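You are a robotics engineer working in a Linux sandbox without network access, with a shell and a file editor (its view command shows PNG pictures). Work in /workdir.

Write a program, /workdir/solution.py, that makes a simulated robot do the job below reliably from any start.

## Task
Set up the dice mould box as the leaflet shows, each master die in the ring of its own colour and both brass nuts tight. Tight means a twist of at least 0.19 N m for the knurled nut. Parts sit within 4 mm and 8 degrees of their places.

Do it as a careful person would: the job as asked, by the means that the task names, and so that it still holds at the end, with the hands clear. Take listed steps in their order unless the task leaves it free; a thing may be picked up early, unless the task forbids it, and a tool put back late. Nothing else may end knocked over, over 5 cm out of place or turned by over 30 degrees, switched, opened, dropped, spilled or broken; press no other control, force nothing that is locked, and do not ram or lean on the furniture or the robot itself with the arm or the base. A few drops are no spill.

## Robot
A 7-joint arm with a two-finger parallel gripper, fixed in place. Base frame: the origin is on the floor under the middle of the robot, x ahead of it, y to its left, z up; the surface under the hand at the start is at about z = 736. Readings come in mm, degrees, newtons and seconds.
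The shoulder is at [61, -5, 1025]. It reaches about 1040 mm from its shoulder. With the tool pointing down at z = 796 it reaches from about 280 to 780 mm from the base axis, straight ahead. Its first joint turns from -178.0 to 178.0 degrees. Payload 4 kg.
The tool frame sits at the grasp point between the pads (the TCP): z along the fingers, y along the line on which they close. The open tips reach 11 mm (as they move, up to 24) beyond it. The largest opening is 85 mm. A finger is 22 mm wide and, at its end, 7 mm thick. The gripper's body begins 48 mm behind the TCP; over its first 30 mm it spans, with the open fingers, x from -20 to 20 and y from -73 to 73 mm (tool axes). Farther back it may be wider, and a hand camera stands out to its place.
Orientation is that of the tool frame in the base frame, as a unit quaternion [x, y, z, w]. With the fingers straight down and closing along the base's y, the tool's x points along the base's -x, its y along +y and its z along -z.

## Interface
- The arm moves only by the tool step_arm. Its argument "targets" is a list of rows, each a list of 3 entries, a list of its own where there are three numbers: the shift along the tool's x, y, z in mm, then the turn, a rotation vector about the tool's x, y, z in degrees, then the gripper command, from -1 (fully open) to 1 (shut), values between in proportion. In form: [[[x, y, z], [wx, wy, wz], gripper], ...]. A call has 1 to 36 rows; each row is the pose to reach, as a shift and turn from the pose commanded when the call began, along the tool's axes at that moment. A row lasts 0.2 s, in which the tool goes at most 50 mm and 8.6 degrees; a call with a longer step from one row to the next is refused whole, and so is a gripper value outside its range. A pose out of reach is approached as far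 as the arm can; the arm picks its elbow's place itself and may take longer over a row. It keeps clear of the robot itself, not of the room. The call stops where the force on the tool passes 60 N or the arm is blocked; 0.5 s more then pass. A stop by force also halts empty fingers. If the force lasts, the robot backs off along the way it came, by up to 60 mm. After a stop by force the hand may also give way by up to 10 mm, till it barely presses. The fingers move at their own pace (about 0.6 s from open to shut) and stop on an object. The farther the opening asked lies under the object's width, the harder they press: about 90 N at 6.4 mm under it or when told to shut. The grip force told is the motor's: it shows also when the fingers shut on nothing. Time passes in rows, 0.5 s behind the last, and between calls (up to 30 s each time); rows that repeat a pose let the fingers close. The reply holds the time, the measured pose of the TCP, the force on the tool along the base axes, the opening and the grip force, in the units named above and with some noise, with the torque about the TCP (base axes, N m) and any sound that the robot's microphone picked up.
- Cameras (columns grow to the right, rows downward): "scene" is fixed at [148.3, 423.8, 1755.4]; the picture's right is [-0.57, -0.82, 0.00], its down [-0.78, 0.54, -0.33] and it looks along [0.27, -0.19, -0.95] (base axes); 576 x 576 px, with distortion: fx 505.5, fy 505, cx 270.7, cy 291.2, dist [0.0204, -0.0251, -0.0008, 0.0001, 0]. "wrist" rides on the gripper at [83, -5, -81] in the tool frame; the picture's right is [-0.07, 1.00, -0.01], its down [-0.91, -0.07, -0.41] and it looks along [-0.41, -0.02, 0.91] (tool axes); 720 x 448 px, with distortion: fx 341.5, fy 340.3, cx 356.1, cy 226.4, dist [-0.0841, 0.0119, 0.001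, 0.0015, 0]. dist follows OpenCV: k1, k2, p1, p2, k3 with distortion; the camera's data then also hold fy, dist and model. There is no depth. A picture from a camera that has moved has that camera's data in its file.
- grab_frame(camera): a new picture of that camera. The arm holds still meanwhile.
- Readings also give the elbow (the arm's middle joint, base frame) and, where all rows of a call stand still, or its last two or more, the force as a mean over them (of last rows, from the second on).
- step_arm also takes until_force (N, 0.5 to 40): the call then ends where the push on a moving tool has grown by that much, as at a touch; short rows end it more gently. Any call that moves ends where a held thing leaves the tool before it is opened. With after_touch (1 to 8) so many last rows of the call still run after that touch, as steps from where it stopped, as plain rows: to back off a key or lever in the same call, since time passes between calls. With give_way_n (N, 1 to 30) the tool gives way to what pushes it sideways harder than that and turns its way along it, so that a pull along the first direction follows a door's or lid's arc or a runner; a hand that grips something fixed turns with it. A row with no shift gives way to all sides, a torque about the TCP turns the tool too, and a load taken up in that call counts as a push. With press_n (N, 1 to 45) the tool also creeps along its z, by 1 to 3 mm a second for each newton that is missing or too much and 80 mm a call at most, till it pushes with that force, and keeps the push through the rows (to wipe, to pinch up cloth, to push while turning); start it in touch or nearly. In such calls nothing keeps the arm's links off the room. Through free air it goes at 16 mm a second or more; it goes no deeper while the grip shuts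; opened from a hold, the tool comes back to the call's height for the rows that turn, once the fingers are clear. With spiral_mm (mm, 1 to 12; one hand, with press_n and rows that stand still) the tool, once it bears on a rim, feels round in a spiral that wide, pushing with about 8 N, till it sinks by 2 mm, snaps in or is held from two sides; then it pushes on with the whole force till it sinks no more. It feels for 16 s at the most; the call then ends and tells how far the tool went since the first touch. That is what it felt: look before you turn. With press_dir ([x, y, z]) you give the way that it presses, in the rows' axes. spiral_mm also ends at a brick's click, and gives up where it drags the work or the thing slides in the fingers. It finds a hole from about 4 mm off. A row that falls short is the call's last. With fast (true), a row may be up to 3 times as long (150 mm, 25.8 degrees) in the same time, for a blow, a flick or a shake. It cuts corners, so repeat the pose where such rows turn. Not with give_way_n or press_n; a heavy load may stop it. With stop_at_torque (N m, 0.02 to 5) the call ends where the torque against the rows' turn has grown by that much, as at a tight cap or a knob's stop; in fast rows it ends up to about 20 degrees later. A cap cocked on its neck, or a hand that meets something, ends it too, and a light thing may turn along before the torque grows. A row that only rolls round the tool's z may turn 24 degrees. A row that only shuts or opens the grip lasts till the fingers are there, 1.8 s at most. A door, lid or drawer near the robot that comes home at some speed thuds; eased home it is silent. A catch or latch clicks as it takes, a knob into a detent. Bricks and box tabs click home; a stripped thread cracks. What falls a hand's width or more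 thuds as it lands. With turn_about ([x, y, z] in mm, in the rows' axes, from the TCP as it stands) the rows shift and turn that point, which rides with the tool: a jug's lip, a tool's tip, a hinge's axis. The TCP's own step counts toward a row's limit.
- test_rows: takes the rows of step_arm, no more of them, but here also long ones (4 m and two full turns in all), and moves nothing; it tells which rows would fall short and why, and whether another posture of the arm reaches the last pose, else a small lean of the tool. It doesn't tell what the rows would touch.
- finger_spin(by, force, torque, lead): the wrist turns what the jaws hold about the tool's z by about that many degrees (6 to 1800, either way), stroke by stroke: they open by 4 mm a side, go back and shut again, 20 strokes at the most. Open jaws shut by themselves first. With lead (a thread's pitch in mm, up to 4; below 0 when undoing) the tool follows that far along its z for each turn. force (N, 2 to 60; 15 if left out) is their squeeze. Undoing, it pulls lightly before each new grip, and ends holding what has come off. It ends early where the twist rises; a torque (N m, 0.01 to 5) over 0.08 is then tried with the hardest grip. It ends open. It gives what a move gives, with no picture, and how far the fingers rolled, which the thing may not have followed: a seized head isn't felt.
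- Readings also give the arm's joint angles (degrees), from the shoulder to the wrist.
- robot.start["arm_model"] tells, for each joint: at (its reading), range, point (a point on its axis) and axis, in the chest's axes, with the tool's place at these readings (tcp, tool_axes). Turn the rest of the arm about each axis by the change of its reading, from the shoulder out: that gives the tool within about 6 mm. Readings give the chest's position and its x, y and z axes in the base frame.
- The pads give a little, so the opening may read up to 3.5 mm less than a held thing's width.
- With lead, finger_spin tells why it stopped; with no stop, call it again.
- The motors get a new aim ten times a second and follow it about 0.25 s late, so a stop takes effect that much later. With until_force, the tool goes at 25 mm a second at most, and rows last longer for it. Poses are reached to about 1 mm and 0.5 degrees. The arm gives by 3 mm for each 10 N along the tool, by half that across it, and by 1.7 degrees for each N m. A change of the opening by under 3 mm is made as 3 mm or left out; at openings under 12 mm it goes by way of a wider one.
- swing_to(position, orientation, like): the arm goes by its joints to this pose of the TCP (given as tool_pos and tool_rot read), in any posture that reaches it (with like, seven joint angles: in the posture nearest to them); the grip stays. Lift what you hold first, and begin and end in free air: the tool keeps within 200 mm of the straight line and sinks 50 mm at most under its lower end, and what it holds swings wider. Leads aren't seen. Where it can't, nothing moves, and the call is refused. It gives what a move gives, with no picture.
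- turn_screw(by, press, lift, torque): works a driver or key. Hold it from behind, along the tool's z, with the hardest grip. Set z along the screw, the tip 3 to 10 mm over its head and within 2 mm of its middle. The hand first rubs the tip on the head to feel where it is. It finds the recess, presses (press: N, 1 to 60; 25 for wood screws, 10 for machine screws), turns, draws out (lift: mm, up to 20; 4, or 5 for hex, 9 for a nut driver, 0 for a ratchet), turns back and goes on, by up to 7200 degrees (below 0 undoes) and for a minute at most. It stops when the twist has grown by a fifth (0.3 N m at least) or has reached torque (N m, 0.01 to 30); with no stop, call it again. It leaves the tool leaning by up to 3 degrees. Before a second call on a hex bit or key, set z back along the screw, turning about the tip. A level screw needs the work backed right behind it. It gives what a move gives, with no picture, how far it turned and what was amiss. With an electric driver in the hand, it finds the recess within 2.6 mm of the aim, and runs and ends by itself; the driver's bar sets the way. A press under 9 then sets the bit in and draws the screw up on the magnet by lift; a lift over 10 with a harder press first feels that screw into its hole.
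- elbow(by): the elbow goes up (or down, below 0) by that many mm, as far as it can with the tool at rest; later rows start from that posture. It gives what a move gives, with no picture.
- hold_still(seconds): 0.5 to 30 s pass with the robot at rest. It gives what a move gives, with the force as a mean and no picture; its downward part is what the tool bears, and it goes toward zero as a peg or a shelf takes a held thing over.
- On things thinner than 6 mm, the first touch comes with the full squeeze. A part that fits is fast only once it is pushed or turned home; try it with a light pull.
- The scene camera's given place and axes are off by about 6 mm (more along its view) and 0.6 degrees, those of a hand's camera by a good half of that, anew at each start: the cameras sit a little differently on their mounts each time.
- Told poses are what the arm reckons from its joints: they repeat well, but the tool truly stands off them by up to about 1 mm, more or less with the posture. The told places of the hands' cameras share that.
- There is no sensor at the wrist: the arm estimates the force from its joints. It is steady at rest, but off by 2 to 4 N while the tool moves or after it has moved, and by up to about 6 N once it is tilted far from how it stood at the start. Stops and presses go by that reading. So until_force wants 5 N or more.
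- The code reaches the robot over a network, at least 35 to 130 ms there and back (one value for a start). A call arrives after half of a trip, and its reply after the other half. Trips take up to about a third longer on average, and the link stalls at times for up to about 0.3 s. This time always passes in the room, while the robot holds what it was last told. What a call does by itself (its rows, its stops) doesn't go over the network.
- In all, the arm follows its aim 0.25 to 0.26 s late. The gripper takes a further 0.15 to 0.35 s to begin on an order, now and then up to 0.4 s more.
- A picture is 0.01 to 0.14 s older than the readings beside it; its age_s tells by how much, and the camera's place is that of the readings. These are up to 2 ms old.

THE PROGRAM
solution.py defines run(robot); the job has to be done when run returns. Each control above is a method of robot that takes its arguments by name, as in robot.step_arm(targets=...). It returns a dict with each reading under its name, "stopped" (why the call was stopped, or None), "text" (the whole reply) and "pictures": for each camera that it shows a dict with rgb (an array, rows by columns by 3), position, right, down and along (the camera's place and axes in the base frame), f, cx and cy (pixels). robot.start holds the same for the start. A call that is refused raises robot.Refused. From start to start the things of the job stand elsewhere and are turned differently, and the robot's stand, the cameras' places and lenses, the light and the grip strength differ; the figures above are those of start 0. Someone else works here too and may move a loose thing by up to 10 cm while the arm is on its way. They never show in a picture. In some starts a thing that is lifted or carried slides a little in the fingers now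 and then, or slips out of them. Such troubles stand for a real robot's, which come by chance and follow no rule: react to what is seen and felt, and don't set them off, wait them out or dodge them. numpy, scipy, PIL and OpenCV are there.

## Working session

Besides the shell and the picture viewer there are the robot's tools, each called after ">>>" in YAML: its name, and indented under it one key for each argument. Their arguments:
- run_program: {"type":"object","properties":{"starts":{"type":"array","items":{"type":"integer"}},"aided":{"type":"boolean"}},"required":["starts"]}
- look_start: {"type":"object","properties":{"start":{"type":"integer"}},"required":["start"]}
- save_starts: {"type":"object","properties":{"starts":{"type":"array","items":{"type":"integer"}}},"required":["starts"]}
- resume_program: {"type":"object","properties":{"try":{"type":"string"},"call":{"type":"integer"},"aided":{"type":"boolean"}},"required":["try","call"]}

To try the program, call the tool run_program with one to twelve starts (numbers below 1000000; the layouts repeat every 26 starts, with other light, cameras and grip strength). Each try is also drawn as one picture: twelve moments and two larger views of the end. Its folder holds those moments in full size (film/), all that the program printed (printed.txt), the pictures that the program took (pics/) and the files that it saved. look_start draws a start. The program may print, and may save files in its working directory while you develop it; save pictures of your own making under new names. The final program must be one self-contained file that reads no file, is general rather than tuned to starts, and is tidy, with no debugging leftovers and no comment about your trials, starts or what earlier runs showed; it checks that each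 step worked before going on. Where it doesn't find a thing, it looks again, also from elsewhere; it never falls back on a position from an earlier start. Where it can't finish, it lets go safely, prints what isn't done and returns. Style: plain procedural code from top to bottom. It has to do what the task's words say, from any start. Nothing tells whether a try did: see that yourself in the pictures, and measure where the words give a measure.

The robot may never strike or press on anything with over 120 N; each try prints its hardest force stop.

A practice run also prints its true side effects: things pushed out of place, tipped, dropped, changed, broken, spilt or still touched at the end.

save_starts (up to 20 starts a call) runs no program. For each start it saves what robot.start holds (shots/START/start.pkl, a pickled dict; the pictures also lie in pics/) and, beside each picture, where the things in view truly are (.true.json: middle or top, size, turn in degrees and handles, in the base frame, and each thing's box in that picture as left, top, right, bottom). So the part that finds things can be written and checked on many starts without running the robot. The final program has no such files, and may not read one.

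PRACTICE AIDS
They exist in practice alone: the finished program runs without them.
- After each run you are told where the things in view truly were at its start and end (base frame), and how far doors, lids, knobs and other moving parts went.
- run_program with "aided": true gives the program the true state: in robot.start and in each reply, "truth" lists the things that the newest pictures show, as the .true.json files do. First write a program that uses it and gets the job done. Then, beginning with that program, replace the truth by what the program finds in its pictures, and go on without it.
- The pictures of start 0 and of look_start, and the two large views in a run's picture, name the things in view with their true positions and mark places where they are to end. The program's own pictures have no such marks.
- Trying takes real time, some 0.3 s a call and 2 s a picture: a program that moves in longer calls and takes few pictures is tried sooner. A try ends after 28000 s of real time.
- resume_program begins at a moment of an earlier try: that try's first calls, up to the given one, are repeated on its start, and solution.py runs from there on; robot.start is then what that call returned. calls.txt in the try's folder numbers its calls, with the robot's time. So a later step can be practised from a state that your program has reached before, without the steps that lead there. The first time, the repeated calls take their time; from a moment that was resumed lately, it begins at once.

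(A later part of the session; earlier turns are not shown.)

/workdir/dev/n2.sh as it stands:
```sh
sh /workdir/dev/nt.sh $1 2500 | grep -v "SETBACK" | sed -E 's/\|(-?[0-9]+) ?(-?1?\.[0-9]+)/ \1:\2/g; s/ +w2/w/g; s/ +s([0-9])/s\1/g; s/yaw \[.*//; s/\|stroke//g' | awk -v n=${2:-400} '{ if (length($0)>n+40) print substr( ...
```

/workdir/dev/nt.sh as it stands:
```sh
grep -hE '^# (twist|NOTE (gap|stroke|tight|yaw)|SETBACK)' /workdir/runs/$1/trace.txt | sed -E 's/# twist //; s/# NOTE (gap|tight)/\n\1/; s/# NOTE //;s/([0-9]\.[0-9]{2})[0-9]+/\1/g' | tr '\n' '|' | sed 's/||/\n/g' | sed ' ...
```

>>> run_program:
  starts: [400,401,404,405,407,402,403,410,411,104]
  aided: true

```text
start 400: the program ran to its end; ended at 1248 s after 733 calls; force stops 0; side effects: none; picture: runs/051_start400/film.png
truly, at the start (base frame, mm): mould plate middle [509.0, 181.0, 788.0], turned 15.0 degrees; four-sided master die middle [614.0, 313.0, 765.0], turned 177.0 degrees; six-sided master die middle [851.0, 481.0, 769.0], turned -145.0 degrees; eight-sided master die middle [590.0, 357.0, 769.0], turned 34.0 degrees; ten-sided master die middle [496.0, 328.0, 768.0], turned -22.0 degrees; percentile master die middle [539.0, 411.0, 768.0], turned -105.0 degrees; twelve-sided master die middle [609.0, 464.0, 768.0], turned 61.0 degrees; twenty-sided master die middle [707.0, 437.0, 769.0], turned 20.0 degrees; register cone middle [424.0, 412.0, 759.0], turned 177.0 degrees; register cone middle [689.0, 376.0, 759.0], turned 11.0 degrees; register cone middle [460.0, 333.0, 759.0], turned 137.0 degrees; register cone middle [539.0, 568.0, 759.0], turned 15.0 degrees; short mould wall middle [518.0, -154.0, 779.0], turned -95.0 degrees; short mould wall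 middle [558.0, -157.0, 779.0], turned -95.0 degrees; long mould wall middle [598.0, -161.0, 779.0], turned -95.0 degrees; long mould wall middle [638.0, -165.0, 779.0], turned -95.0 degrees
truly, at the end (base frame, mm): mould plate middle [514.0, 183.0, 788.0], turned 13.0 degrees; four-sided master die middle [614.0, 313.0, 765.0], turned 177.0 degrees; six-sided master die middle [851.0, 481.0, 769.0], turned -145.0 degrees; eight-sided master die middle [590.0, 357.0, 769.0], turned 34.0 degrees; ten-sided master die middle [496.0, 328.0, 768.0], turned -22.0 degrees; percentile master die middle [539.0, 411.0, 768.0], turned -105.0 degrees; twelve-sided master die middle [609.0, 464.0, 768.0], turned 61.0 degrees; twenty-sided master die middle [707.0, 437.0, 769.0], turned 20.0 degrees; register cone middle [424.0, 412.0, 759.0], turned 177.0 degrees; register cone middle [689.0, 376.0, 759.0], turned 11.0 degrees; register cone middle [460.0, 333.0, 759.0], turned 137.0 degrees; register cone middle [539.0, 568.0, 759.0], turned 15.0 degrees; short mould wall middle [429.0, 163.0, 783.0], turned 103.0 degrees; short mould wall middle [598.0, 202.0, 783.0], turned 103.0 degrees; long mould wall middle [525.0, 134.0, 783.0], turned 13.0 degrees; clamp frame middle [514.0, 183.0, 819.0], turned -167.0 degrees
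The mould box is set up and both nuts are tight.
real 1265

start 401: the program ran to its end; ended at 1215 s after 714 calls; force stops 0; side effects: none; picture: runs/051_start401/film.png
truly, at the start (base frame, mm): mould plate middle [550.0, 77.0, 771.0], turned -77.0 degrees; four-sided master die middle [649.0, -74.0, 748.0], turned 110.0 degrees; six-sided master die middle [726.0, 261.0, 752.0], turned -12.0 degrees; eight-sided master die middle [550.0, 256.0, 751.0], turned 59.0 degrees; ten-sided master die middle [436.0, 336.0, 750.0], turned 142.0 degrees; percentile master die middle [414.0, 287.0, 750.0], turned -28.0 degrees; twelve-sided master die middle [502.0, 284.0, 751.0], turned 48.0 degrees; twenty-sided master die middle [658.0, 254.0, 751.0], turned 30.0 degrees; register cone middle [395.0, 142.0, 741.0], turned 71.0 degrees; register cone middle [823.0, 275.0, 741.0], turned -161.0 degrees; register cone middle [598.0, 284.0, 741.0], turned 43.0 degrees; register cone middle [695.0, 312.0, 741.0], turned 159.0 degrees; short mould wall middle [486.0, -196.0, 762.0], turned -95.0 degrees; short mould wall middle [526.0, -200.0, 762.0], turned -95.0 degrees; long mould wall middle [567.0, -204.0, 762.0], turned -95.0 degrees; long mould wall middle [607.0, -208.0, 762.0], turned -95.0 degrees
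truly, at the end (base frame, mm): mould plate middle [541.0, 77.0, 771.0], turned -82.0 degrees; four-sided master die middle [649.0, -74.0, 748.0], turned 110.0 degrees; six-sided master die middle [726.0, 261.0, 752.0], turned -12.0 degrees; eight-sided master die middle [550.0, 256.0, 751.0], turned 59.0 degrees; ten-sided master die middle [436.0, 336.0, 750.0], turned 142.0 degrees; percentile master die middle [414.0, 287.0, 750.0], turned -28.0 degrees; twelve-sided master die middle [502.0, 284.0, 751.0], turned 48.0 degrees; twenty-sided master die middle [658.0, 254.0, 751.0], turned 30.0 degrees; register cone middle [395.0, 142.0, 741.0], turned 71.0 degrees; register cone middle [823.0, 275.0, 741.0], turned -161.0 degrees; register cone middle [598.0, 284.0, 741.0], turned 43.0 degrees; register cone middle [695.0, 312.0, 741.0], turned 159.0 degrees; short mould wall middle [529.0, 164.0, 765.0], turned 8.0 degrees; short mould wall middle [554.0, -10.0, 765.0], turned 8.0 degrees; long mould wall middle [491.0, 71.0, 765.0], turned -82.0 degrees; long mould wall middle [592.0, 84.0, 765.0], turned -82.0 degrees
The mould box is set up and both nuts are tight.
real 1242

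start 404: the program ran to its end; ended at 1306 s after 730 calls; force stops 0; side effects: none; picture: runs/051_start404/film.png
truly, at the start (base frame, mm): mould plate middle [597.0, 159.0, 784.0], turned -83.0 degrees; four-sided master die middle [403.0, 604.0, 760.0], turned 57.0 degrees; six-sided master die middle [458.0, 470.0, 764.0], turned 94.0 degrees; eight-sided master die middle [456.0, 508.0, 764.0], turned -32.0 degrees; ten-sided master die middle [444.0, 2.0, 763.0], turned 56.0 degrees; percentile master die middle [791.0, 466.0, 763.0], turned 46.0 degrees; twelve-sided master die middle [382.0, 322.0, 763.0], turned -24.0 degrees; twenty-sided master die middle [472.0, 369.0, 764.0], turned 49.0 degrees; register cone middle [359.0, 402.0, 754.0], turned 118.0 degrees; register cone middle [422.0, 251.0, 754.0], turned -120.0 degrees; register cone middle [604.0, 389.0, 754.0], turned 47.0 degrees; register cone middle [566.0, 422.0, 754.0], turned -41.0 degrees; short mould wall middle [556.0, -137.0, 774.0], turned -86.0 degrees; short mould wall middle [596.0, -135.0, 774.0], turned -86.0 degrees; long mould wall middle [637.0, -132.0, 774.0], turned -86.0 degrees; long mould wall middle [677.0, -130.0, 774.0], turned -86.0 degrees
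truly, at the end (base frame, mm): mould plate middle [597.0, 159.0, 784.0], turned -83.0 degrees; four-sided master die middle [403.0, 604.0, 760.0], turned 57.0 degrees; six-sided master die middle [458.0, 470.0, 764.0], turned 94.0 degrees; eight-sided master die middle [456.0, 508.0, 764.0], turned -32.0 degrees; ten-sided master die middle [444.0, 2.0, 763.0], turned 56.0 degrees; percentile master die middle [791.0, 466.0, 763.0], turned 46.0 degrees; twelve-sided master die middle [382.0, 322.0, 763.0], turned -24.0 degrees; twenty-sided master die middle [472.0, 369.0, 764.0], turned 49.0 degrees; register cone middle [359.0, 402.0, 754.0], turned 118.0 degrees; register cone middle [422.0, 251.0, 754.0], turned -120.0 degrees; register cone middle [604.0, 389.0, 754.0], turned 47.0 degrees; register cone middle [566.0, 422.0, 754.0], turned -41.0 degrees; short mould wall middle [586.0, 246.0, 778.0], turned 7.0 degrees; short mould wall middle [607.0, 73.0, 778.0], turned 7.0 degrees; long mould wall middle [546.0, 152.0, 778.0], turned 97.0 degrees; long mould wall middle [647.0, 165.0, 778.0], turned 97.0 degrees
The mould box is set up and both nuts are tight.
real 1287

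start 405: the program ran to its end; ended at 1263 s after 731 calls; force stops 0; side effects: none; picture: runs/051_start405/film.png
truly, at the start (base frame, mm): mould plate middle [542.0, 97.0, 786.0], turned -94.0 degrees; four-sided master die middle [338.0, 495.0, 763.0], turned 59.0 degrees; six-sided master die middle [539.0, 399.0, 767.0], turned 23.0 degrees; eight-sided master die middle [523.0, 274.0, 767.0], turned 55.0 degrees; ten-sided master die middle [377.0, 430.0, 766.0], turned 22.0 degrees; percentile master die middle [739.0, 329.0, 766.0], turned 4.0 degrees; twelve-sided master die middle [600.0, 400.0, 766.0], turned -84.0 degrees; twenty-sided master die middle [680.0, 373.0, 767.0], turned 179.0 degrees; register cone middle [807.0, 252.0, 757.0], turned 77.0 degrees; register cone middle [633.0, 438.0, 757.0], turned 104.0 degrees; register cone middle [433.0, 178.0, 757.0], turned 139.0 degrees; register cone middle [687.0, 257.0, 757.0], turned 142.0 degrees; short mould wall middle [529.0, -181.0, 777.0], turned -86.0 degrees; short mould wall middle [569.0, -178.0, 777.0], turned -86.0 degrees; long mould wall middle [609.0, -175.0, 777.0], turned -86.0 degrees; long mould wall middle [649.0, -173.0, 777.0], turned -86.0 degrees
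truly, at the end (base frame, mm): mould plate middle [542.0, 98.0, 786.0], turned -94.0 degrees; four-sided master die middle [338.0, 495.0, 763.0], turned 59.0 degrees; six-sided master die middle [539.0, 399.0, 767.0], turned 23.0 degrees; eight-sided master die middle [523.0, 274.0, 767.0], turned 55.0 degrees; ten-sided master die middle [377.0, 430.0, 766.0], turned 22.0 degrees; percentile master die middle [739.0, 329.0, 766.0], turned 4.0 degrees; twelve-sided master die middle [600.0, 400.0, 766.0], turned -84.0 degrees; twenty-sided master die middle [680.0, 373.0, 767.0], turned 179.0 degrees; register cone middle [807.0, 252.0, 757.0], turned 77.0 degrees; register cone middle [633.0, 438.0, 757.0], turned 104.0 degrees; register cone middle [433.0, 178.0, 757.0], turned 139.0 degrees; register cone middle [687.0, 257.0, 757.0], turned 142.0 degrees; short mould wall middle [549.0, 185.0, 781.0], turned -4.0 degrees; short mould wall middle [536.0, 12.0, 781.0], turned -4.0 degrees; long mould wall middle [492.0, 102.0, 781.0], turned 85.0 degrees; long mould wall middle [593.0, 94.0, 781.0], turned 86.0 degrees
The mould box is set up and both nuts are tight.
real 1286

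start 407: the program ran to its end; ended at 1413 s after 842 calls; force stops 0; side effects: none; picture: runs/051_start407/film.png
truly, at the start (base frame, mm): mould plate middle [572.0, 17.0, 779.0], turned -99.0 degrees; four-sided master die middle [634.0, 351.0, 756.0], turned -17.0 degrees; six-sided master die middle [593.0, 255.0, 760.0], turned -6.0 degrees; eight-sided master die middle [420.0, 221.0, 760.0], turned -144.0 degrees; ten-sided master die middle [530.0, 236.0, 759.0], turned -141.0 degrees; percentile master die middle [449.0, 486.0, 759.0], turned 7.0 degrees; twelve-sided master die middle [636.0, 474.0, 759.0], turned -136.0 degrees; twenty-sided master die middle [392.0, 359.0, 760.0], turned -20.0 degrees; register cone middle [831.0, 110.0, 750.0], turned 96.0 degrees; register cone middle [555.0, 366.0, 750.0], turned -54.0 degrees; register cone middle [559.0, 210.0, 750.0], turned 132.0 degrees; register cone middle [751.0, 262.0, 750.0], turned 23.0 degrees; short mould wall middle [518.0, -206.0, 770.0], turned -93.0 degrees; short mould wall middle [557.0, -208.0, 770.0], turned -93.0 degrees; long mould wall middle [596.0, -211.0, 770.0], turned -93.0 degrees; long mould wall middle [635.0, -213.0, 770.0], turned -93.0 degrees
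truly, at the end (base frame, mm): mould plate middle [571.0, 17.0, 779.0], turned -100.0 degrees; four-sided master die middle [634.0, 351.0, 756.0], turned -17.0 degrees; six-sided master die middle [593.0, 255.0, 760.0], turned -6.0 degrees; eight-sided master die middle [420.0, 221.0, 760.0], turned -144.0 degrees; ten-sided master die middle [530.0, 236.0, 759.0], turned -141.0 degrees; percentile master die middle [449.0, 486.0, 759.0], turned 7.0 degrees; twelve-sided master die middle [636.0, 474.0, 759.0], turned -136.0 degrees; twenty-sided master die middle [392.0, 359.0, 760.0], turned -20.0 degrees; register cone middle [831.0, 110.0, 750.0], turned 96.0 degrees; register cone middle [555.0, 366.0, 750.0], turned -54.0 degrees; register cone middle [559.0, 210.0, 750.0], turned 132.0 degrees; register cone middle [751.0, 262.0, 750.0], turned 23.0 degrees; short mould wall middle [585.0, 100.0, 773.0], turned -10.0 degrees; short mould wall middle [557.0, -66.0, 773.0], turned -9.0 degrees; long mould wall middle [522.0, 25.0, 773.0], turned 81.0 degrees; long mould wall middle [619.0, 9.0, 773.0], turned 81.0 degrees
fitting a nut: the fingers did not get hold of it
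The mould box is set up and both nuts are tight.
real 1450

start 402: the program ran to its end; ended at 791 s after 435 calls; force stops 0; side effects: none; picture: runs/051_start402/film.png
truly, at the start (base frame, mm): mould plate middle [457.0, -1.0, 782.0], turned -114.0 degrees; four-sided master die middle [623.0, 196.0, 757.0], turned 31.0 degrees; six-sided master die middle [523.0, 335.0, 762.0], turned 89.0 degrees; eight-sided master die middle [767.0, 410.0, 761.0], turned 23.0 degrees; ten-sided master die middle [422.0, 492.0, 760.0], turned -94.0 degrees; percentile master die middle [594.0, 243.0, 760.0], turned 63.0 degrees; twelve-sided master die middle [730.0, 251.0, 761.0], turned -1.0 degrees; twenty-sided master die middle [616.0, 84.0, 761.0], turned -145.0 degrees; register cone middle [767.0, 259.0, 751.0], turned -142.0 degrees; register cone middle [719.0, 382.0, 751.0], turned 87.0 degrees; register cone middle [524.0, 403.0, 751.0], turned -61.0 degrees; register cone middle [531.0, 469.0, 751.0], turned 83.0 degrees; short mould wall middle [539.0, -213.0, 772.0], turned -91.0 degrees; short mould wall middle [580.0, -214.0, 772.0], turned -91.0 degrees; long mould wall middle [622.0, -215.0, 772.0], turned -91.0 degrees; long mould wall middle [664.0, -215.0, 772.0], turned -91.0 degrees
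truly, at the end (base frame, mm): mould plate middle [456.0, -2.0, 782.0], turned -114.0 degrees; four-sided master die middle [623.0, 196.0, 757.0], turned 31.0 degrees; six-sided master die middle [523.0, 335.0, 762.0], turned 89.0 degrees; eight-sided master die middle [767.0, 410.0, 761.0], turned 23.0 degrees; ten-sided master die middle [422.0, 492.0, 760.0], turned -94.0 degrees; percentile master die middle [594.0, 243.0, 760.0], turned 63.0 degrees; twelve-sided master die middle [730.0, 251.0, 761.0], turned -1.0 degrees; twenty-sided master die middle [616.0, 84.0, 761.0], turned -145.0 degrees; register cone middle [767.0, 259.0, 751.0], turned -142.0 degrees; register cone middle [719.0, 382.0, 751.0], turned 87.0 degrees; register cone middle [524.0, 403.0, 751.0], turned -61.0 degrees; register cone middle [531.0, 469.0, 751.0], turned 83.0 degrees; short mould wall middle [493.0, 82.0, 776.0], turned -24.0 degrees; short mould wall middle [420.0, -84.0, 776.0], turned -24.0 degrees; long mould wall middle [408.0, 19.0, 776.0], turned 66.0 degrees; long mould wall middle [504.0, -22.0, 776.0], turned 66.0 degrees
The mould box is set up and both nuts are tight.
real 721

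start 403: the program ran to its end; ended at 1167 s after 615 calls; force stops 0; side effects: mould nut0 was turned back after it was tightened; picture: runs/051_start403/film.png
truly, at the start (base frame, mm): mould plate middle [546.0, 128.0, 777.0], turned -67.0 degrees; four-sided master die middle [421.0, 48.0, 754.0], turned -35.0 degrees; six-sided master die middle [704.0, 481.0, 758.0], turned -156.0 degrees; eight-sided master die middle [576.0, 348.0, 758.0], turned -79.0 degrees; ten-sided master die middle [591.0, 287.0, 757.0], turned -4.0 degrees; percentile master die middle [524.0, 531.0, 757.0], turned -165.0 degrees; twelve-sided master die middle [502.0, 370.0, 757.0], turned -178.0 degrees; twenty-sided master die middle [448.0, 417.0, 758.0], turned 81.0 degrees; register cone middle [654.0, 428.0, 748.0], turned 96.0 degrees; register cone middle [406.0, 337.0, 748.0], turned -3.0 degrees; register cone middle [667.0, 187.0, 748.0], turned 88.0 degrees; register cone middle [518.0, 319.0, 748.0], turned 145.0 degrees; short mould wall middle [551.0, -193.0, 768.0], turned -85.0 degrees; short mould wall middle [591.0, -189.0, 768.0], turned -85.0 degrees; long mould wall middle [631.0, -186.0, 768.0], turned -85.0 degrees; long mould wall middle [670.0, -182.0, 768.0], turned -85.0 degrees
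truly, at the end (base frame, mm): mould plate middle [544.0, 130.0, 777.0], turned -67.0 degrees; four-sided master die middle [421.0, 48.0, 754.0], turned -35.0 degrees; six-sided master die middle [704.0, 481.0, 758.0], turned -156.0 degrees; eight-sided master die middle [576.0, 348.0, 758.0], turned -79.0 degrees; ten-sided master die middle [591.0, 287.0, 757.0], turned -4.0 degrees; percentile master die middle [524.0, 531.0, 757.0], turned -165.0 degrees; twelve-sided master die middle [502.0, 370.0, 757.0], turned -178.0 degrees; twenty-sided master die middle [448.0, 417.0, 758.0], turned 81.0 degrees; register cone middle [654.0, 428.0, 748.0], turned 96.0 degrees; register cone middle [406.0, 337.0, 748.0], turned -3.0 degrees; register cone middle [667.0, 187.0, 748.0], turned 88.0 degrees; register cone middle [518.0, 319.0, 748.0], turned 145.0 degrees; short mould wall middle [510.0, 208.0, 772.0], turned 23.0 degrees; short mould wall middle [579.0, 51.0, 772.0], turned 23.0 degrees; long mould wall middle [499.0, 110.0, 772.0], turned -67.0 degrees; long mould wall middle [590.0, 150.0, 772.0], turned -67.0 degrees
fitting a frame: it is not where it was seen
The mould box is set up and both nuts are tight.
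real 1110

start 410: the program ran to its end; ended at 1544 s after 904 calls; force stops 0; side effects: none; picture: runs/051_start410/film.png
truly, at the start (base frame, mm): mould plate middle [532.0, 219.0, 789.0], turned -98.0 degrees; four-sided master die middle [609.0, 672.0, 765.0], turned -54.0 degrees; six-sided master die middle [384.0, 336.0, 769.0], turned 58.0 degrees; eight-sided master die middle [646.0, 457.0, 768.0], turned 128.0 degrees; ten-sided master die middle [439.0, 242.0, 768.0], turned -177.0 degrees; percentile master die middle [306.0, 528.0, 768.0], turned -17.0 degrees; twelve-sided master die middle [719.0, 370.0, 768.0], turned 27.0 degrees; twenty-sided master die middle [629.0, 623.0, 769.0], turned 28.0 degrees; register cone middle [368.0, 173.0, 758.0], turned -111.0 degrees; register cone middle [444.0, 469.0, 758.0], turned -60.0 degrees; register cone middle [599.0, 417.0, 758.0], turned 18.0 degrees; register cone middle [373.0, 472.0, 758.0], turned -53.0 degrees; short mould wall middle [488.0, -50.0, 779.0], turned -91.0 degrees; short mould wall middle [530.0, -51.0, 779.0], turned -91.0 degrees; long mould wall middle [572.0, -52.0, 779.0], turned -91.0 degrees; long mould wall middle [613.0, -52.0, 779.0], turned -91.0 degrees
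truly, at the end (base frame, mm): mould plate middle [526.0, 218.0, 789.0], turned -100.0 degrees; four-sided master die middle [609.0, 672.0, 765.0], turned -54.0 degrees; six-sided master die middle [384.0, 336.0, 769.0], turned 58.0 degrees; eight-sided master die middle [646.0, 457.0, 768.0], turned 128.0 degrees; ten-sided master die middle [439.0, 242.0, 768.0], turned -177.0 degrees; percentile master die middle [306.0, 528.0, 768.0], turned -17.0 degrees; twelve-sided master die middle [719.0, 370.0, 768.0], turned 27.0 degrees; twenty-sided master die middle [629.0, 623.0, 769.0], turned 28.0 degrees; register cone middle [368.0, 173.0, 758.0], turned -111.0 degrees; register cone middle [444.0, 469.0, 758.0], turned -60.0 degrees; register cone middle [599.0, 417.0, 758.0], turned 18.0 degrees; register cone middle [373.0, 472.0, 758.0], turned -53.0 degrees; short mould wall middle [541.0, 307.0, 783.0], turned -10.0 degrees; short mould wall middle [511.0, 130.0, 783.0], turned -10.0 degrees; long mould wall middle [474.0, 227.0, 783.0], turned 80.0 degrees; long mould wall middle [577.0, 210.0, 783.0], turned 80.0 degrees
The mould box is set up and both nuts are tight.
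real 1478

start 411: the program ran to its end; ended at 1536 s after 849 calls; force stops 0; side effects: none; picture: runs/051_start411/film.png
truly, at the start (base frame, mm): mould plate middle [464.0, 3.0, 779.0], turned -172.0 degrees; four-sided master die middle [573.0, 149.0, 755.0], turned 106.0 degrees; six-sided master die middle [501.0, 212.0, 760.0], turned -106.0 degrees; eight-sided master die middle [863.0, 290.0, 759.0], turned 86.0 degrees; ten-sided master die middle [811.0, 267.0, 758.0], turned 98.0 degrees; percentile master die middle [522.0, 430.0, 758.0], turned -91.0 degrees; twelve-sided master die middle [612.0, 224.0, 758.0], turned 73.0 degrees; twenty-sided master die middle [504.0, 327.0, 759.0], turned 154.0 degrees; register cone middle [646.0, 433.0, 749.0], turned -4.0 degrees; register cone middle [410.0, 115.0, 749.0], turned -92.0 degrees; register cone middle [689.0, 199.0, 749.0], turned 9.0 degrees; register cone middle [547.0, 288.0, 749.0], turned 168.0 degrees; short mould wall middle [488.0, -235.0, 770.0], turned -93.0 degrees; short mould wall middle [529.0, -237.0, 770.0], turned -93.0 degrees; long mould wall middle [571.0, -240.0, 770.0], turned -93.0 degrees; long mould wall middle [613.0, -242.0, 770.0], turned -93.0 degrees
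truly, at the end (base frame, mm): mould plate middle [459.0, 4.0, 779.0], turned -173.0 degrees; four-sided master die middle [573.0, 149.0, 755.0], turned 106.0 degrees; six-sided master die middle [501.0, 212.0, 760.0], turned -106.0 degrees; eight-sided master die middle [863.0, 290.0, 759.0], turned 86.0 degrees; ten-sided master die middle [811.0, 267.0, 758.0], turned 98.0 degrees; percentile master die middle [522.0, 430.0, 758.0], turned -91.0 degrees; twelve-sided master die middle [612.0, 224.0, 758.0], turned 73.0 degrees; twenty-sided master die middle [504.0, 327.0, 759.0], turned 154.0 degrees; register cone middle [646.0, 433.0, 749.0], turned -4.0 degrees; register cone middle [410.0, 115.0, 749.0], turned -92.0 degrees; register cone middle [689.0, 199.0, 749.0], turned 9.0 degrees; register cone middle [547.0, 288.0, 749.0], turned 168.0 degrees; short mould wall middle [548.0, 16.0, 773.0], turned -83.0 degrees; short mould wall middle [369.0, -7.0, 774.0], turned -83.0 degrees; long mould wall middle [452.0, 56.0, 773.0], turned 7.0 degrees; long mould wall middle [466.0, -48.0, 773.0], turned 7.0 degrees
The mould box is set up and both nuts are tight.
real 1458

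start 104: the program ran to its end; ended at 1475 s after 860 calls; force stops 0; side effects: none; picture: runs/051_start104/film.png
truly, at the start (base frame, mm): mould plate middle [489.0, 135.0, 776.0], turned 8.0 degrees; four-sided master die middle [554.0, 571.0, 753.0], turned -100.0 degrees; six-sided master die middle [359.0, 445.0, 757.0], turned 152.0 degrees; eight-sided master die middle [537.0, 638.0, 756.0], turned -30.0 degrees; ten-sided master die middle [340.0, 527.0, 756.0], turned -93.0 degrees; percentile master die middle [663.0, 478.0, 756.0], turned -70.0 degrees; twelve-sided master die middle [316.0, 360.0, 756.0], turned 20.0 degrees; twenty-sided master die middle [620.0, 536.0, 757.0], turned -162.0 degrees; register cone middle [299.0, 445.0, 747.0], turned -60.0 degrees; register cone middle [487.0, 388.0, 747.0], turned 69.0 degrees; register cone middle [489.0, 499.0, 747.0], turned 55.0 degrees; register cone middle [689.0, 445.0, 747.0], turned -21.0 degrees; short mould wall middle [539.0, -76.0, 766.0], turned -83.0 degrees; short mould wall middle [578.0, -72.0, 766.0], turned -83.0 degrees; long mould wall middle [617.0, -67.0, 766.0], turned -83.0 degrees; long mould wall middle [656.0, -63.0, 766.0], turned -83.0 degrees
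truly, at the end (base frame, mm): mould plate middle [490.0, 140.0, 776.0], turned 7.0 degrees; four-sided master die middle [554.0, 571.0, 753.0], turned -100.0 degrees; six-sided master die middle [359.0, 445.0, 757.0], turned 152.0 degrees; eight-sided master die middle [537.0, 638.0, 756.0], turned -30.0 degrees; ten-sided master die middle [340.0, 527.0, 756.0], turned -93.0 degrees; percentile master die middle [663.0, 478.0, 756.0], turned -70.0 degrees; twelve-sided master die middle [316.0, 360.0, 756.0], turned 20.0 degrees; twenty-sided master die middle [620.0, 536.0, 757.0], turned -162.0 degrees; register cone middle [299.0, 445.0, 747.0], turned -60.0 degrees; register cone middle [487.0, 388.0, 747.0], turned 69.0 degrees; register cone middle [489.0, 499.0, 747.0], turned 55.0 degrees; register cone middle [689.0, 445.0, 747.0], turned -21.0 degrees; short mould wall middle [406.0, 130.0, 770.0], turned 97.0 degrees; short mould wall middle [575.0, 150.0, 770.0], turned 97.0 degrees; long mould wall middle [496.0, 91.0, 770.0], turned 7.0 degrees; long mould wall middle [485.0, 189.0, 770.0], turned 7.0 degrees
The mould box is set up and both nuts are tight.
real 1445
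```

```bash
cd /workdir; for r in 403 400 401 411; do echo == $r; sh dev/n2.sh 051_start$r 330 | grep -v "^tight"; done
```

```text
== 403
gap 5.54 frame-.54 256 256 256 256 256 256 
gap 1.74 frame-.54 186 186 
gap.54 frame-.44
gap 5.64 frame-.24 261 261 261 261 261 261 
gap 1.34 frame-.24 249 
gap.84 frame-.44 96 
gap.54 frame-.44
gap.44 frame-.34 1:-.01 2:-.02 3:-.04 4:-.07 5:-.15 6:-.08 9:-.09 12:.03 15:.04 18:-.01 21:.03 24:-.01 32:-.05 40:-.04 48:-.01 56:-.12 64:-.06 72:-.06 80:.03 88:-.04 96:-.07 104:.04 112:-.06 120:-.06 128:.01 136:.02 144:-.05 152:.01 160:-.03 168:-.07 176:-.02 184:-.13
gap.74 frame-.44 1:-.03 2:-.03 3:-.01 4:.02 5:.01 6:.05 9:.08 12:-.06 15:-.05 18:-.04 21:-.03 24:.00 32:.05 40:-.05 48:.04 56:-.03 64:.06 72:-.11 80:.12 88:-.02 96:.04 104:-.02 112:.02 120:-.02 128:-.04 136:.05 144:-.01 152:.10 160:.08 168:-.10 176:.01 184:.03|

== 400
|gap 4.95 frame.34 270 270 270 270 270 
gap 1.15 frame.44 189 
gap.85 frame.44 97 
gap.45 frame.54
gap 5.45 frame.14 251 251 251 251 251 251 
gap 1.25 frame.34 220 
gap.85 frame.14 97 
gap.55 frame.14
gap.65 frame.24 26:-.06 34:.09 42:-.01 50:.10 58:-.00 66:-.04 74:-.00 82:.13 90:.11 98:.02 106:.20 114:.07 117:-.00 125:.05 133:.09 141:.07 149:.05 157:-.03 165:-.05 173:.07 181:.14 189:.11 192:.24 195:.26 198:.22 201:.47 204:.28 207:.43 
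gap.05 frame.44 35:-.05 43:-.05 51:-.06 59:.04 67:-.02 75:-.06 83:-.00 91:.16 99:-.06 107:-.02 115:-.18 123:.05 131:.13 139:.09 147:.15 155:.18 158:-.09 166:.17 174:.09 177:.06 185:.25 188:.18 191:.21 194:.06 197:.09 205:.15 213:.31 216:.17 219:.13 222:.51 225:.39 228:.31 
gap.05 frame.04 1:-.02 2:-.32 3:-.30 4:-.07 5:-.04 6:-.25 9:-.46 12:-.11 15:-.40 18:-.53 21:-.11 24:-.03 32:.10 40:-.21 48:.05 56:-.00 64:-.07 72:.07 80:-.25 88:.16 96:.12 104:-.13 112:-.00 120:-.11 128:.13 136:-.07 144:.01 152:-.00 160:-.06 168:-.08 176:.04 184:.07|

== 401
|gap 5.99 frame-.24 278 278 278 278 278 278 
gap 1.59 frame-.34 162 162 
gap.69 frame-.24
gap 6.69 frame-.54 269 269 269 269 269 269 269 
gap 1.19 frame-.24 202 
gap.69 frame-.34
gap.59 frame-.24 8:.09 16:.09 24:-.03 32:.01 40:.03 48:.03 56:-.09 64:.07 72:.07 80:.01 88:.01 96:.02 104:.01 112:-.00 120:-.09 128:-.00 136:-.04 144:-.04 152:-.01 160:-.02 168:-.06 176:-.02 184:.06 192:.10 200:.09 208:.07 216:-.00 224:.01 232:.08 240:.02 248:-.07 256:.31 264:.07 267:.42 270:.10 273:.23 276:.54|yaw share.34 279:.39 
gap.09 frame.06 35:.11 43:.08 51:.13 59:.08 67:.05 75:.05 83:.09 91:.05 99:.05 107:.13 115:.07 123:.05 131:-.01 139:.05 147:.12 155:.18 158:.14 161:.12 164:.10 172:-.02 180:.16 188:-.01 196:-.08 204:.03 212:-.14 220:.11 228:-.10 236:-.07 244:.09 252:.71 255:1.37 
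gap.09 frame-.34 1:.05 2:-.01 3:.05 4:-.08 5:-.11 6:-.20 9:-.05 12:.17 15:.22 18:.07 21:-.03 24:.05 32:-.02 40:-.05 48:.13 56:.01 64:.12 72:-.11 80:-.02 88:-.22 96:.02 104:-.03 112:.05 120:-.03 128:.01 136:-.04 144:-.04 152:-.08 160:-.07 168:-.20 176:-.19 184:-.23|

== 411
|gap 5.86 frame-.20 272 272 272 272 272 272 
gap 1.36 frame-.20 255 
gap.46 frame-.10
gap 5.96 frame.00 277 277 277 277 277 277 
gap 1.56 frame-.10 158 158 
gap.76 frame-.10 72 
gap.56 frame.00
gap.36 frame-.10
gap.56 frame-.20 59
gap.86 frame-.30
gap.76 frame-.30 185
gap.36 frame-.20 44:.05 52:.00 60:.06 68:.13 76:.16 79:.14 82:.21 85:.19 88:.07 91:.20 94:.15 97:.29 100:.26 103:.32 106:.18 109:.25 112:.50 
gap.26 frame.00 8:.22 16:.10 19:.05 27:.25 30:.25 33:.31 36:.40 39:.41 
gap.36 frame-.40 35:.66 38:.79 41:.89 
gap.16 frame.00 8:.83 11:.62 14:.80 
gap.16 frame-.40 1:-.63 2:-.32 3:-.56 4:-.71 5:-.64 6:-.82 9:-.85 12:-.60 15:-.86 18:-.42 21:-.38 24:-.68 32:-.56 40:-.35 48:-.38 56:-.37 64:-.28 72:-.16 80:-.18 88:.00 96:-.02 104:-.08 112:-.04 120:-.01 128:-.08 136:-.14 144:-.02 152:-.02 160:-.02 168:-.03 176:.08 184:-.10|
```

```bash
cd /workdir; for r in 051_start410 051_start104 045_start204; do echo == $r; sh dev/n2.sh $r 200 | grep -v "^tight" | tail -n +7; done; cat runs/045_start204/printed.txt | uniq -c
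```

```text
== 051_start410
gap.95 frame-.10 130 
gap.45 frame-.00
gap.35 frame-.00
gap.75 frame-.20 92
gap.25 frame-.00
gap.35 frame-.00
gap.45 frame-.10 44:-.02 52:-.03 60:-.02 68:.00 76:.04 84:.03 92:-.12 100:-.11 108:-.05 116:.00 124:-.04 132:.03 140:.09 148:.16 151:.38 154:.16 157:.46 160:-.13 163:.66 166:-.01 169:.33 172:.79 
gap.05 frame-.00 17:-.24 25:.12 33:.15 36:-.02 44:.09 52:.14 60:-.02 68:-.12 76:-.05 84:-.05 92:.23 100:.15 103:.28 106:-.11 114:-.07 122:.35 125:.36 128:-.08 131:.10 139:.09 147:.59 150:.37 
gap.15 frame-.10 8:1.07 11:1.13 14:.89 
gap.35 frame-.30 26:.82 29:.85 32:.84 
gap.45 frame-.20 1:.17 ... -.59 18:-1.02 21:-1.04 24:-.96 32:-.82 40:-.58 48:-.51 56:-.33 64:-.04 72:-.17 80:-.06 88:-.06 96:-.02 104:-.02 112:-.11 120:-.03 128:-.02 136:-.13 144:-.09 152:-.09 160:-.04 168:-.01 176:.01 184:-.02|

== 051_start104
gap.74 frame.04
gap.64 frame.14 140
gap 1.24 frame.04
gap.74 frame.24 248
gap.14 frame.14 44:.10 52:.13 60:-.01 68:.03 76:-.04 84:.07 92:.19 95:.29 98:.19 101:.27 104:.41 107:.41 1
gap.34 frame.24 35:-.0 ... -.03 107:-.08 115:-.02 123:.07 131:.15 139:.08 147:.18 150:.21 153:.22 156:-.03 164:-.02 172:.20 180:.21 183:.08 186:.13 194:.30 197:.32 200:.12 203:.06 211:.35 214:.09 217:.00 225:.15 233:.57 236:.45 
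gap.24 frame-.06 26:.50 4 27:.55 4 28:.42 4
gap-.16 frame-.16 26:.39 29:.25 32:.45 
gap.04 frame.24 1:-.14 ... 15:-.46 18:-.66 21:-.36 24:-.41 32:-.56 40:-.18 48:-.23 56:-.21 64:-.14 72:-.13 80:-.08 88:-.26 96:-.02 104:-.12 112:-.12 120:-.22 128:-.03 136:.13 144:-.03 152:-.07 160:.01 168:-.09 176:-.11 184:-.11|

== 045_start204
gap.57 frame-.35
gap.47 frame.15 44:-.0 ... 03 116:.02 124:.14 132:.11 135:.10 143:.14 151:.14 154:.12 157:.11 165:.12 173:.13 176:.11 184:.06 192:.01 200:-.02 208:-.06 216:.03 224:-.03 232:.01 240:.06 248:.07 256:-.03 264:-.04 272:.16 280:-.03 
gap-.33 frame.35 17:.25 20:.14 23:.16 26:.20 29:.30 32:.30 35:.37 2 36:.35 2
gap.27 frame.05 17:.01 ... 05:.01 113:.03 121:.11 129:-.06 137:-.02 145:-.02 153:.09 161:-.07 169:.19 177:.06 180:.23 183:.17 186:.06 194:.06 202:.01 210:.08 218:.19 221:-.04 229:.22 237:.20 240:.12 243:.51 1 246:.34 4 247:.49 5

      8 undo: the plate was not found again
      1 Not done: undo
      1 real 1627
```

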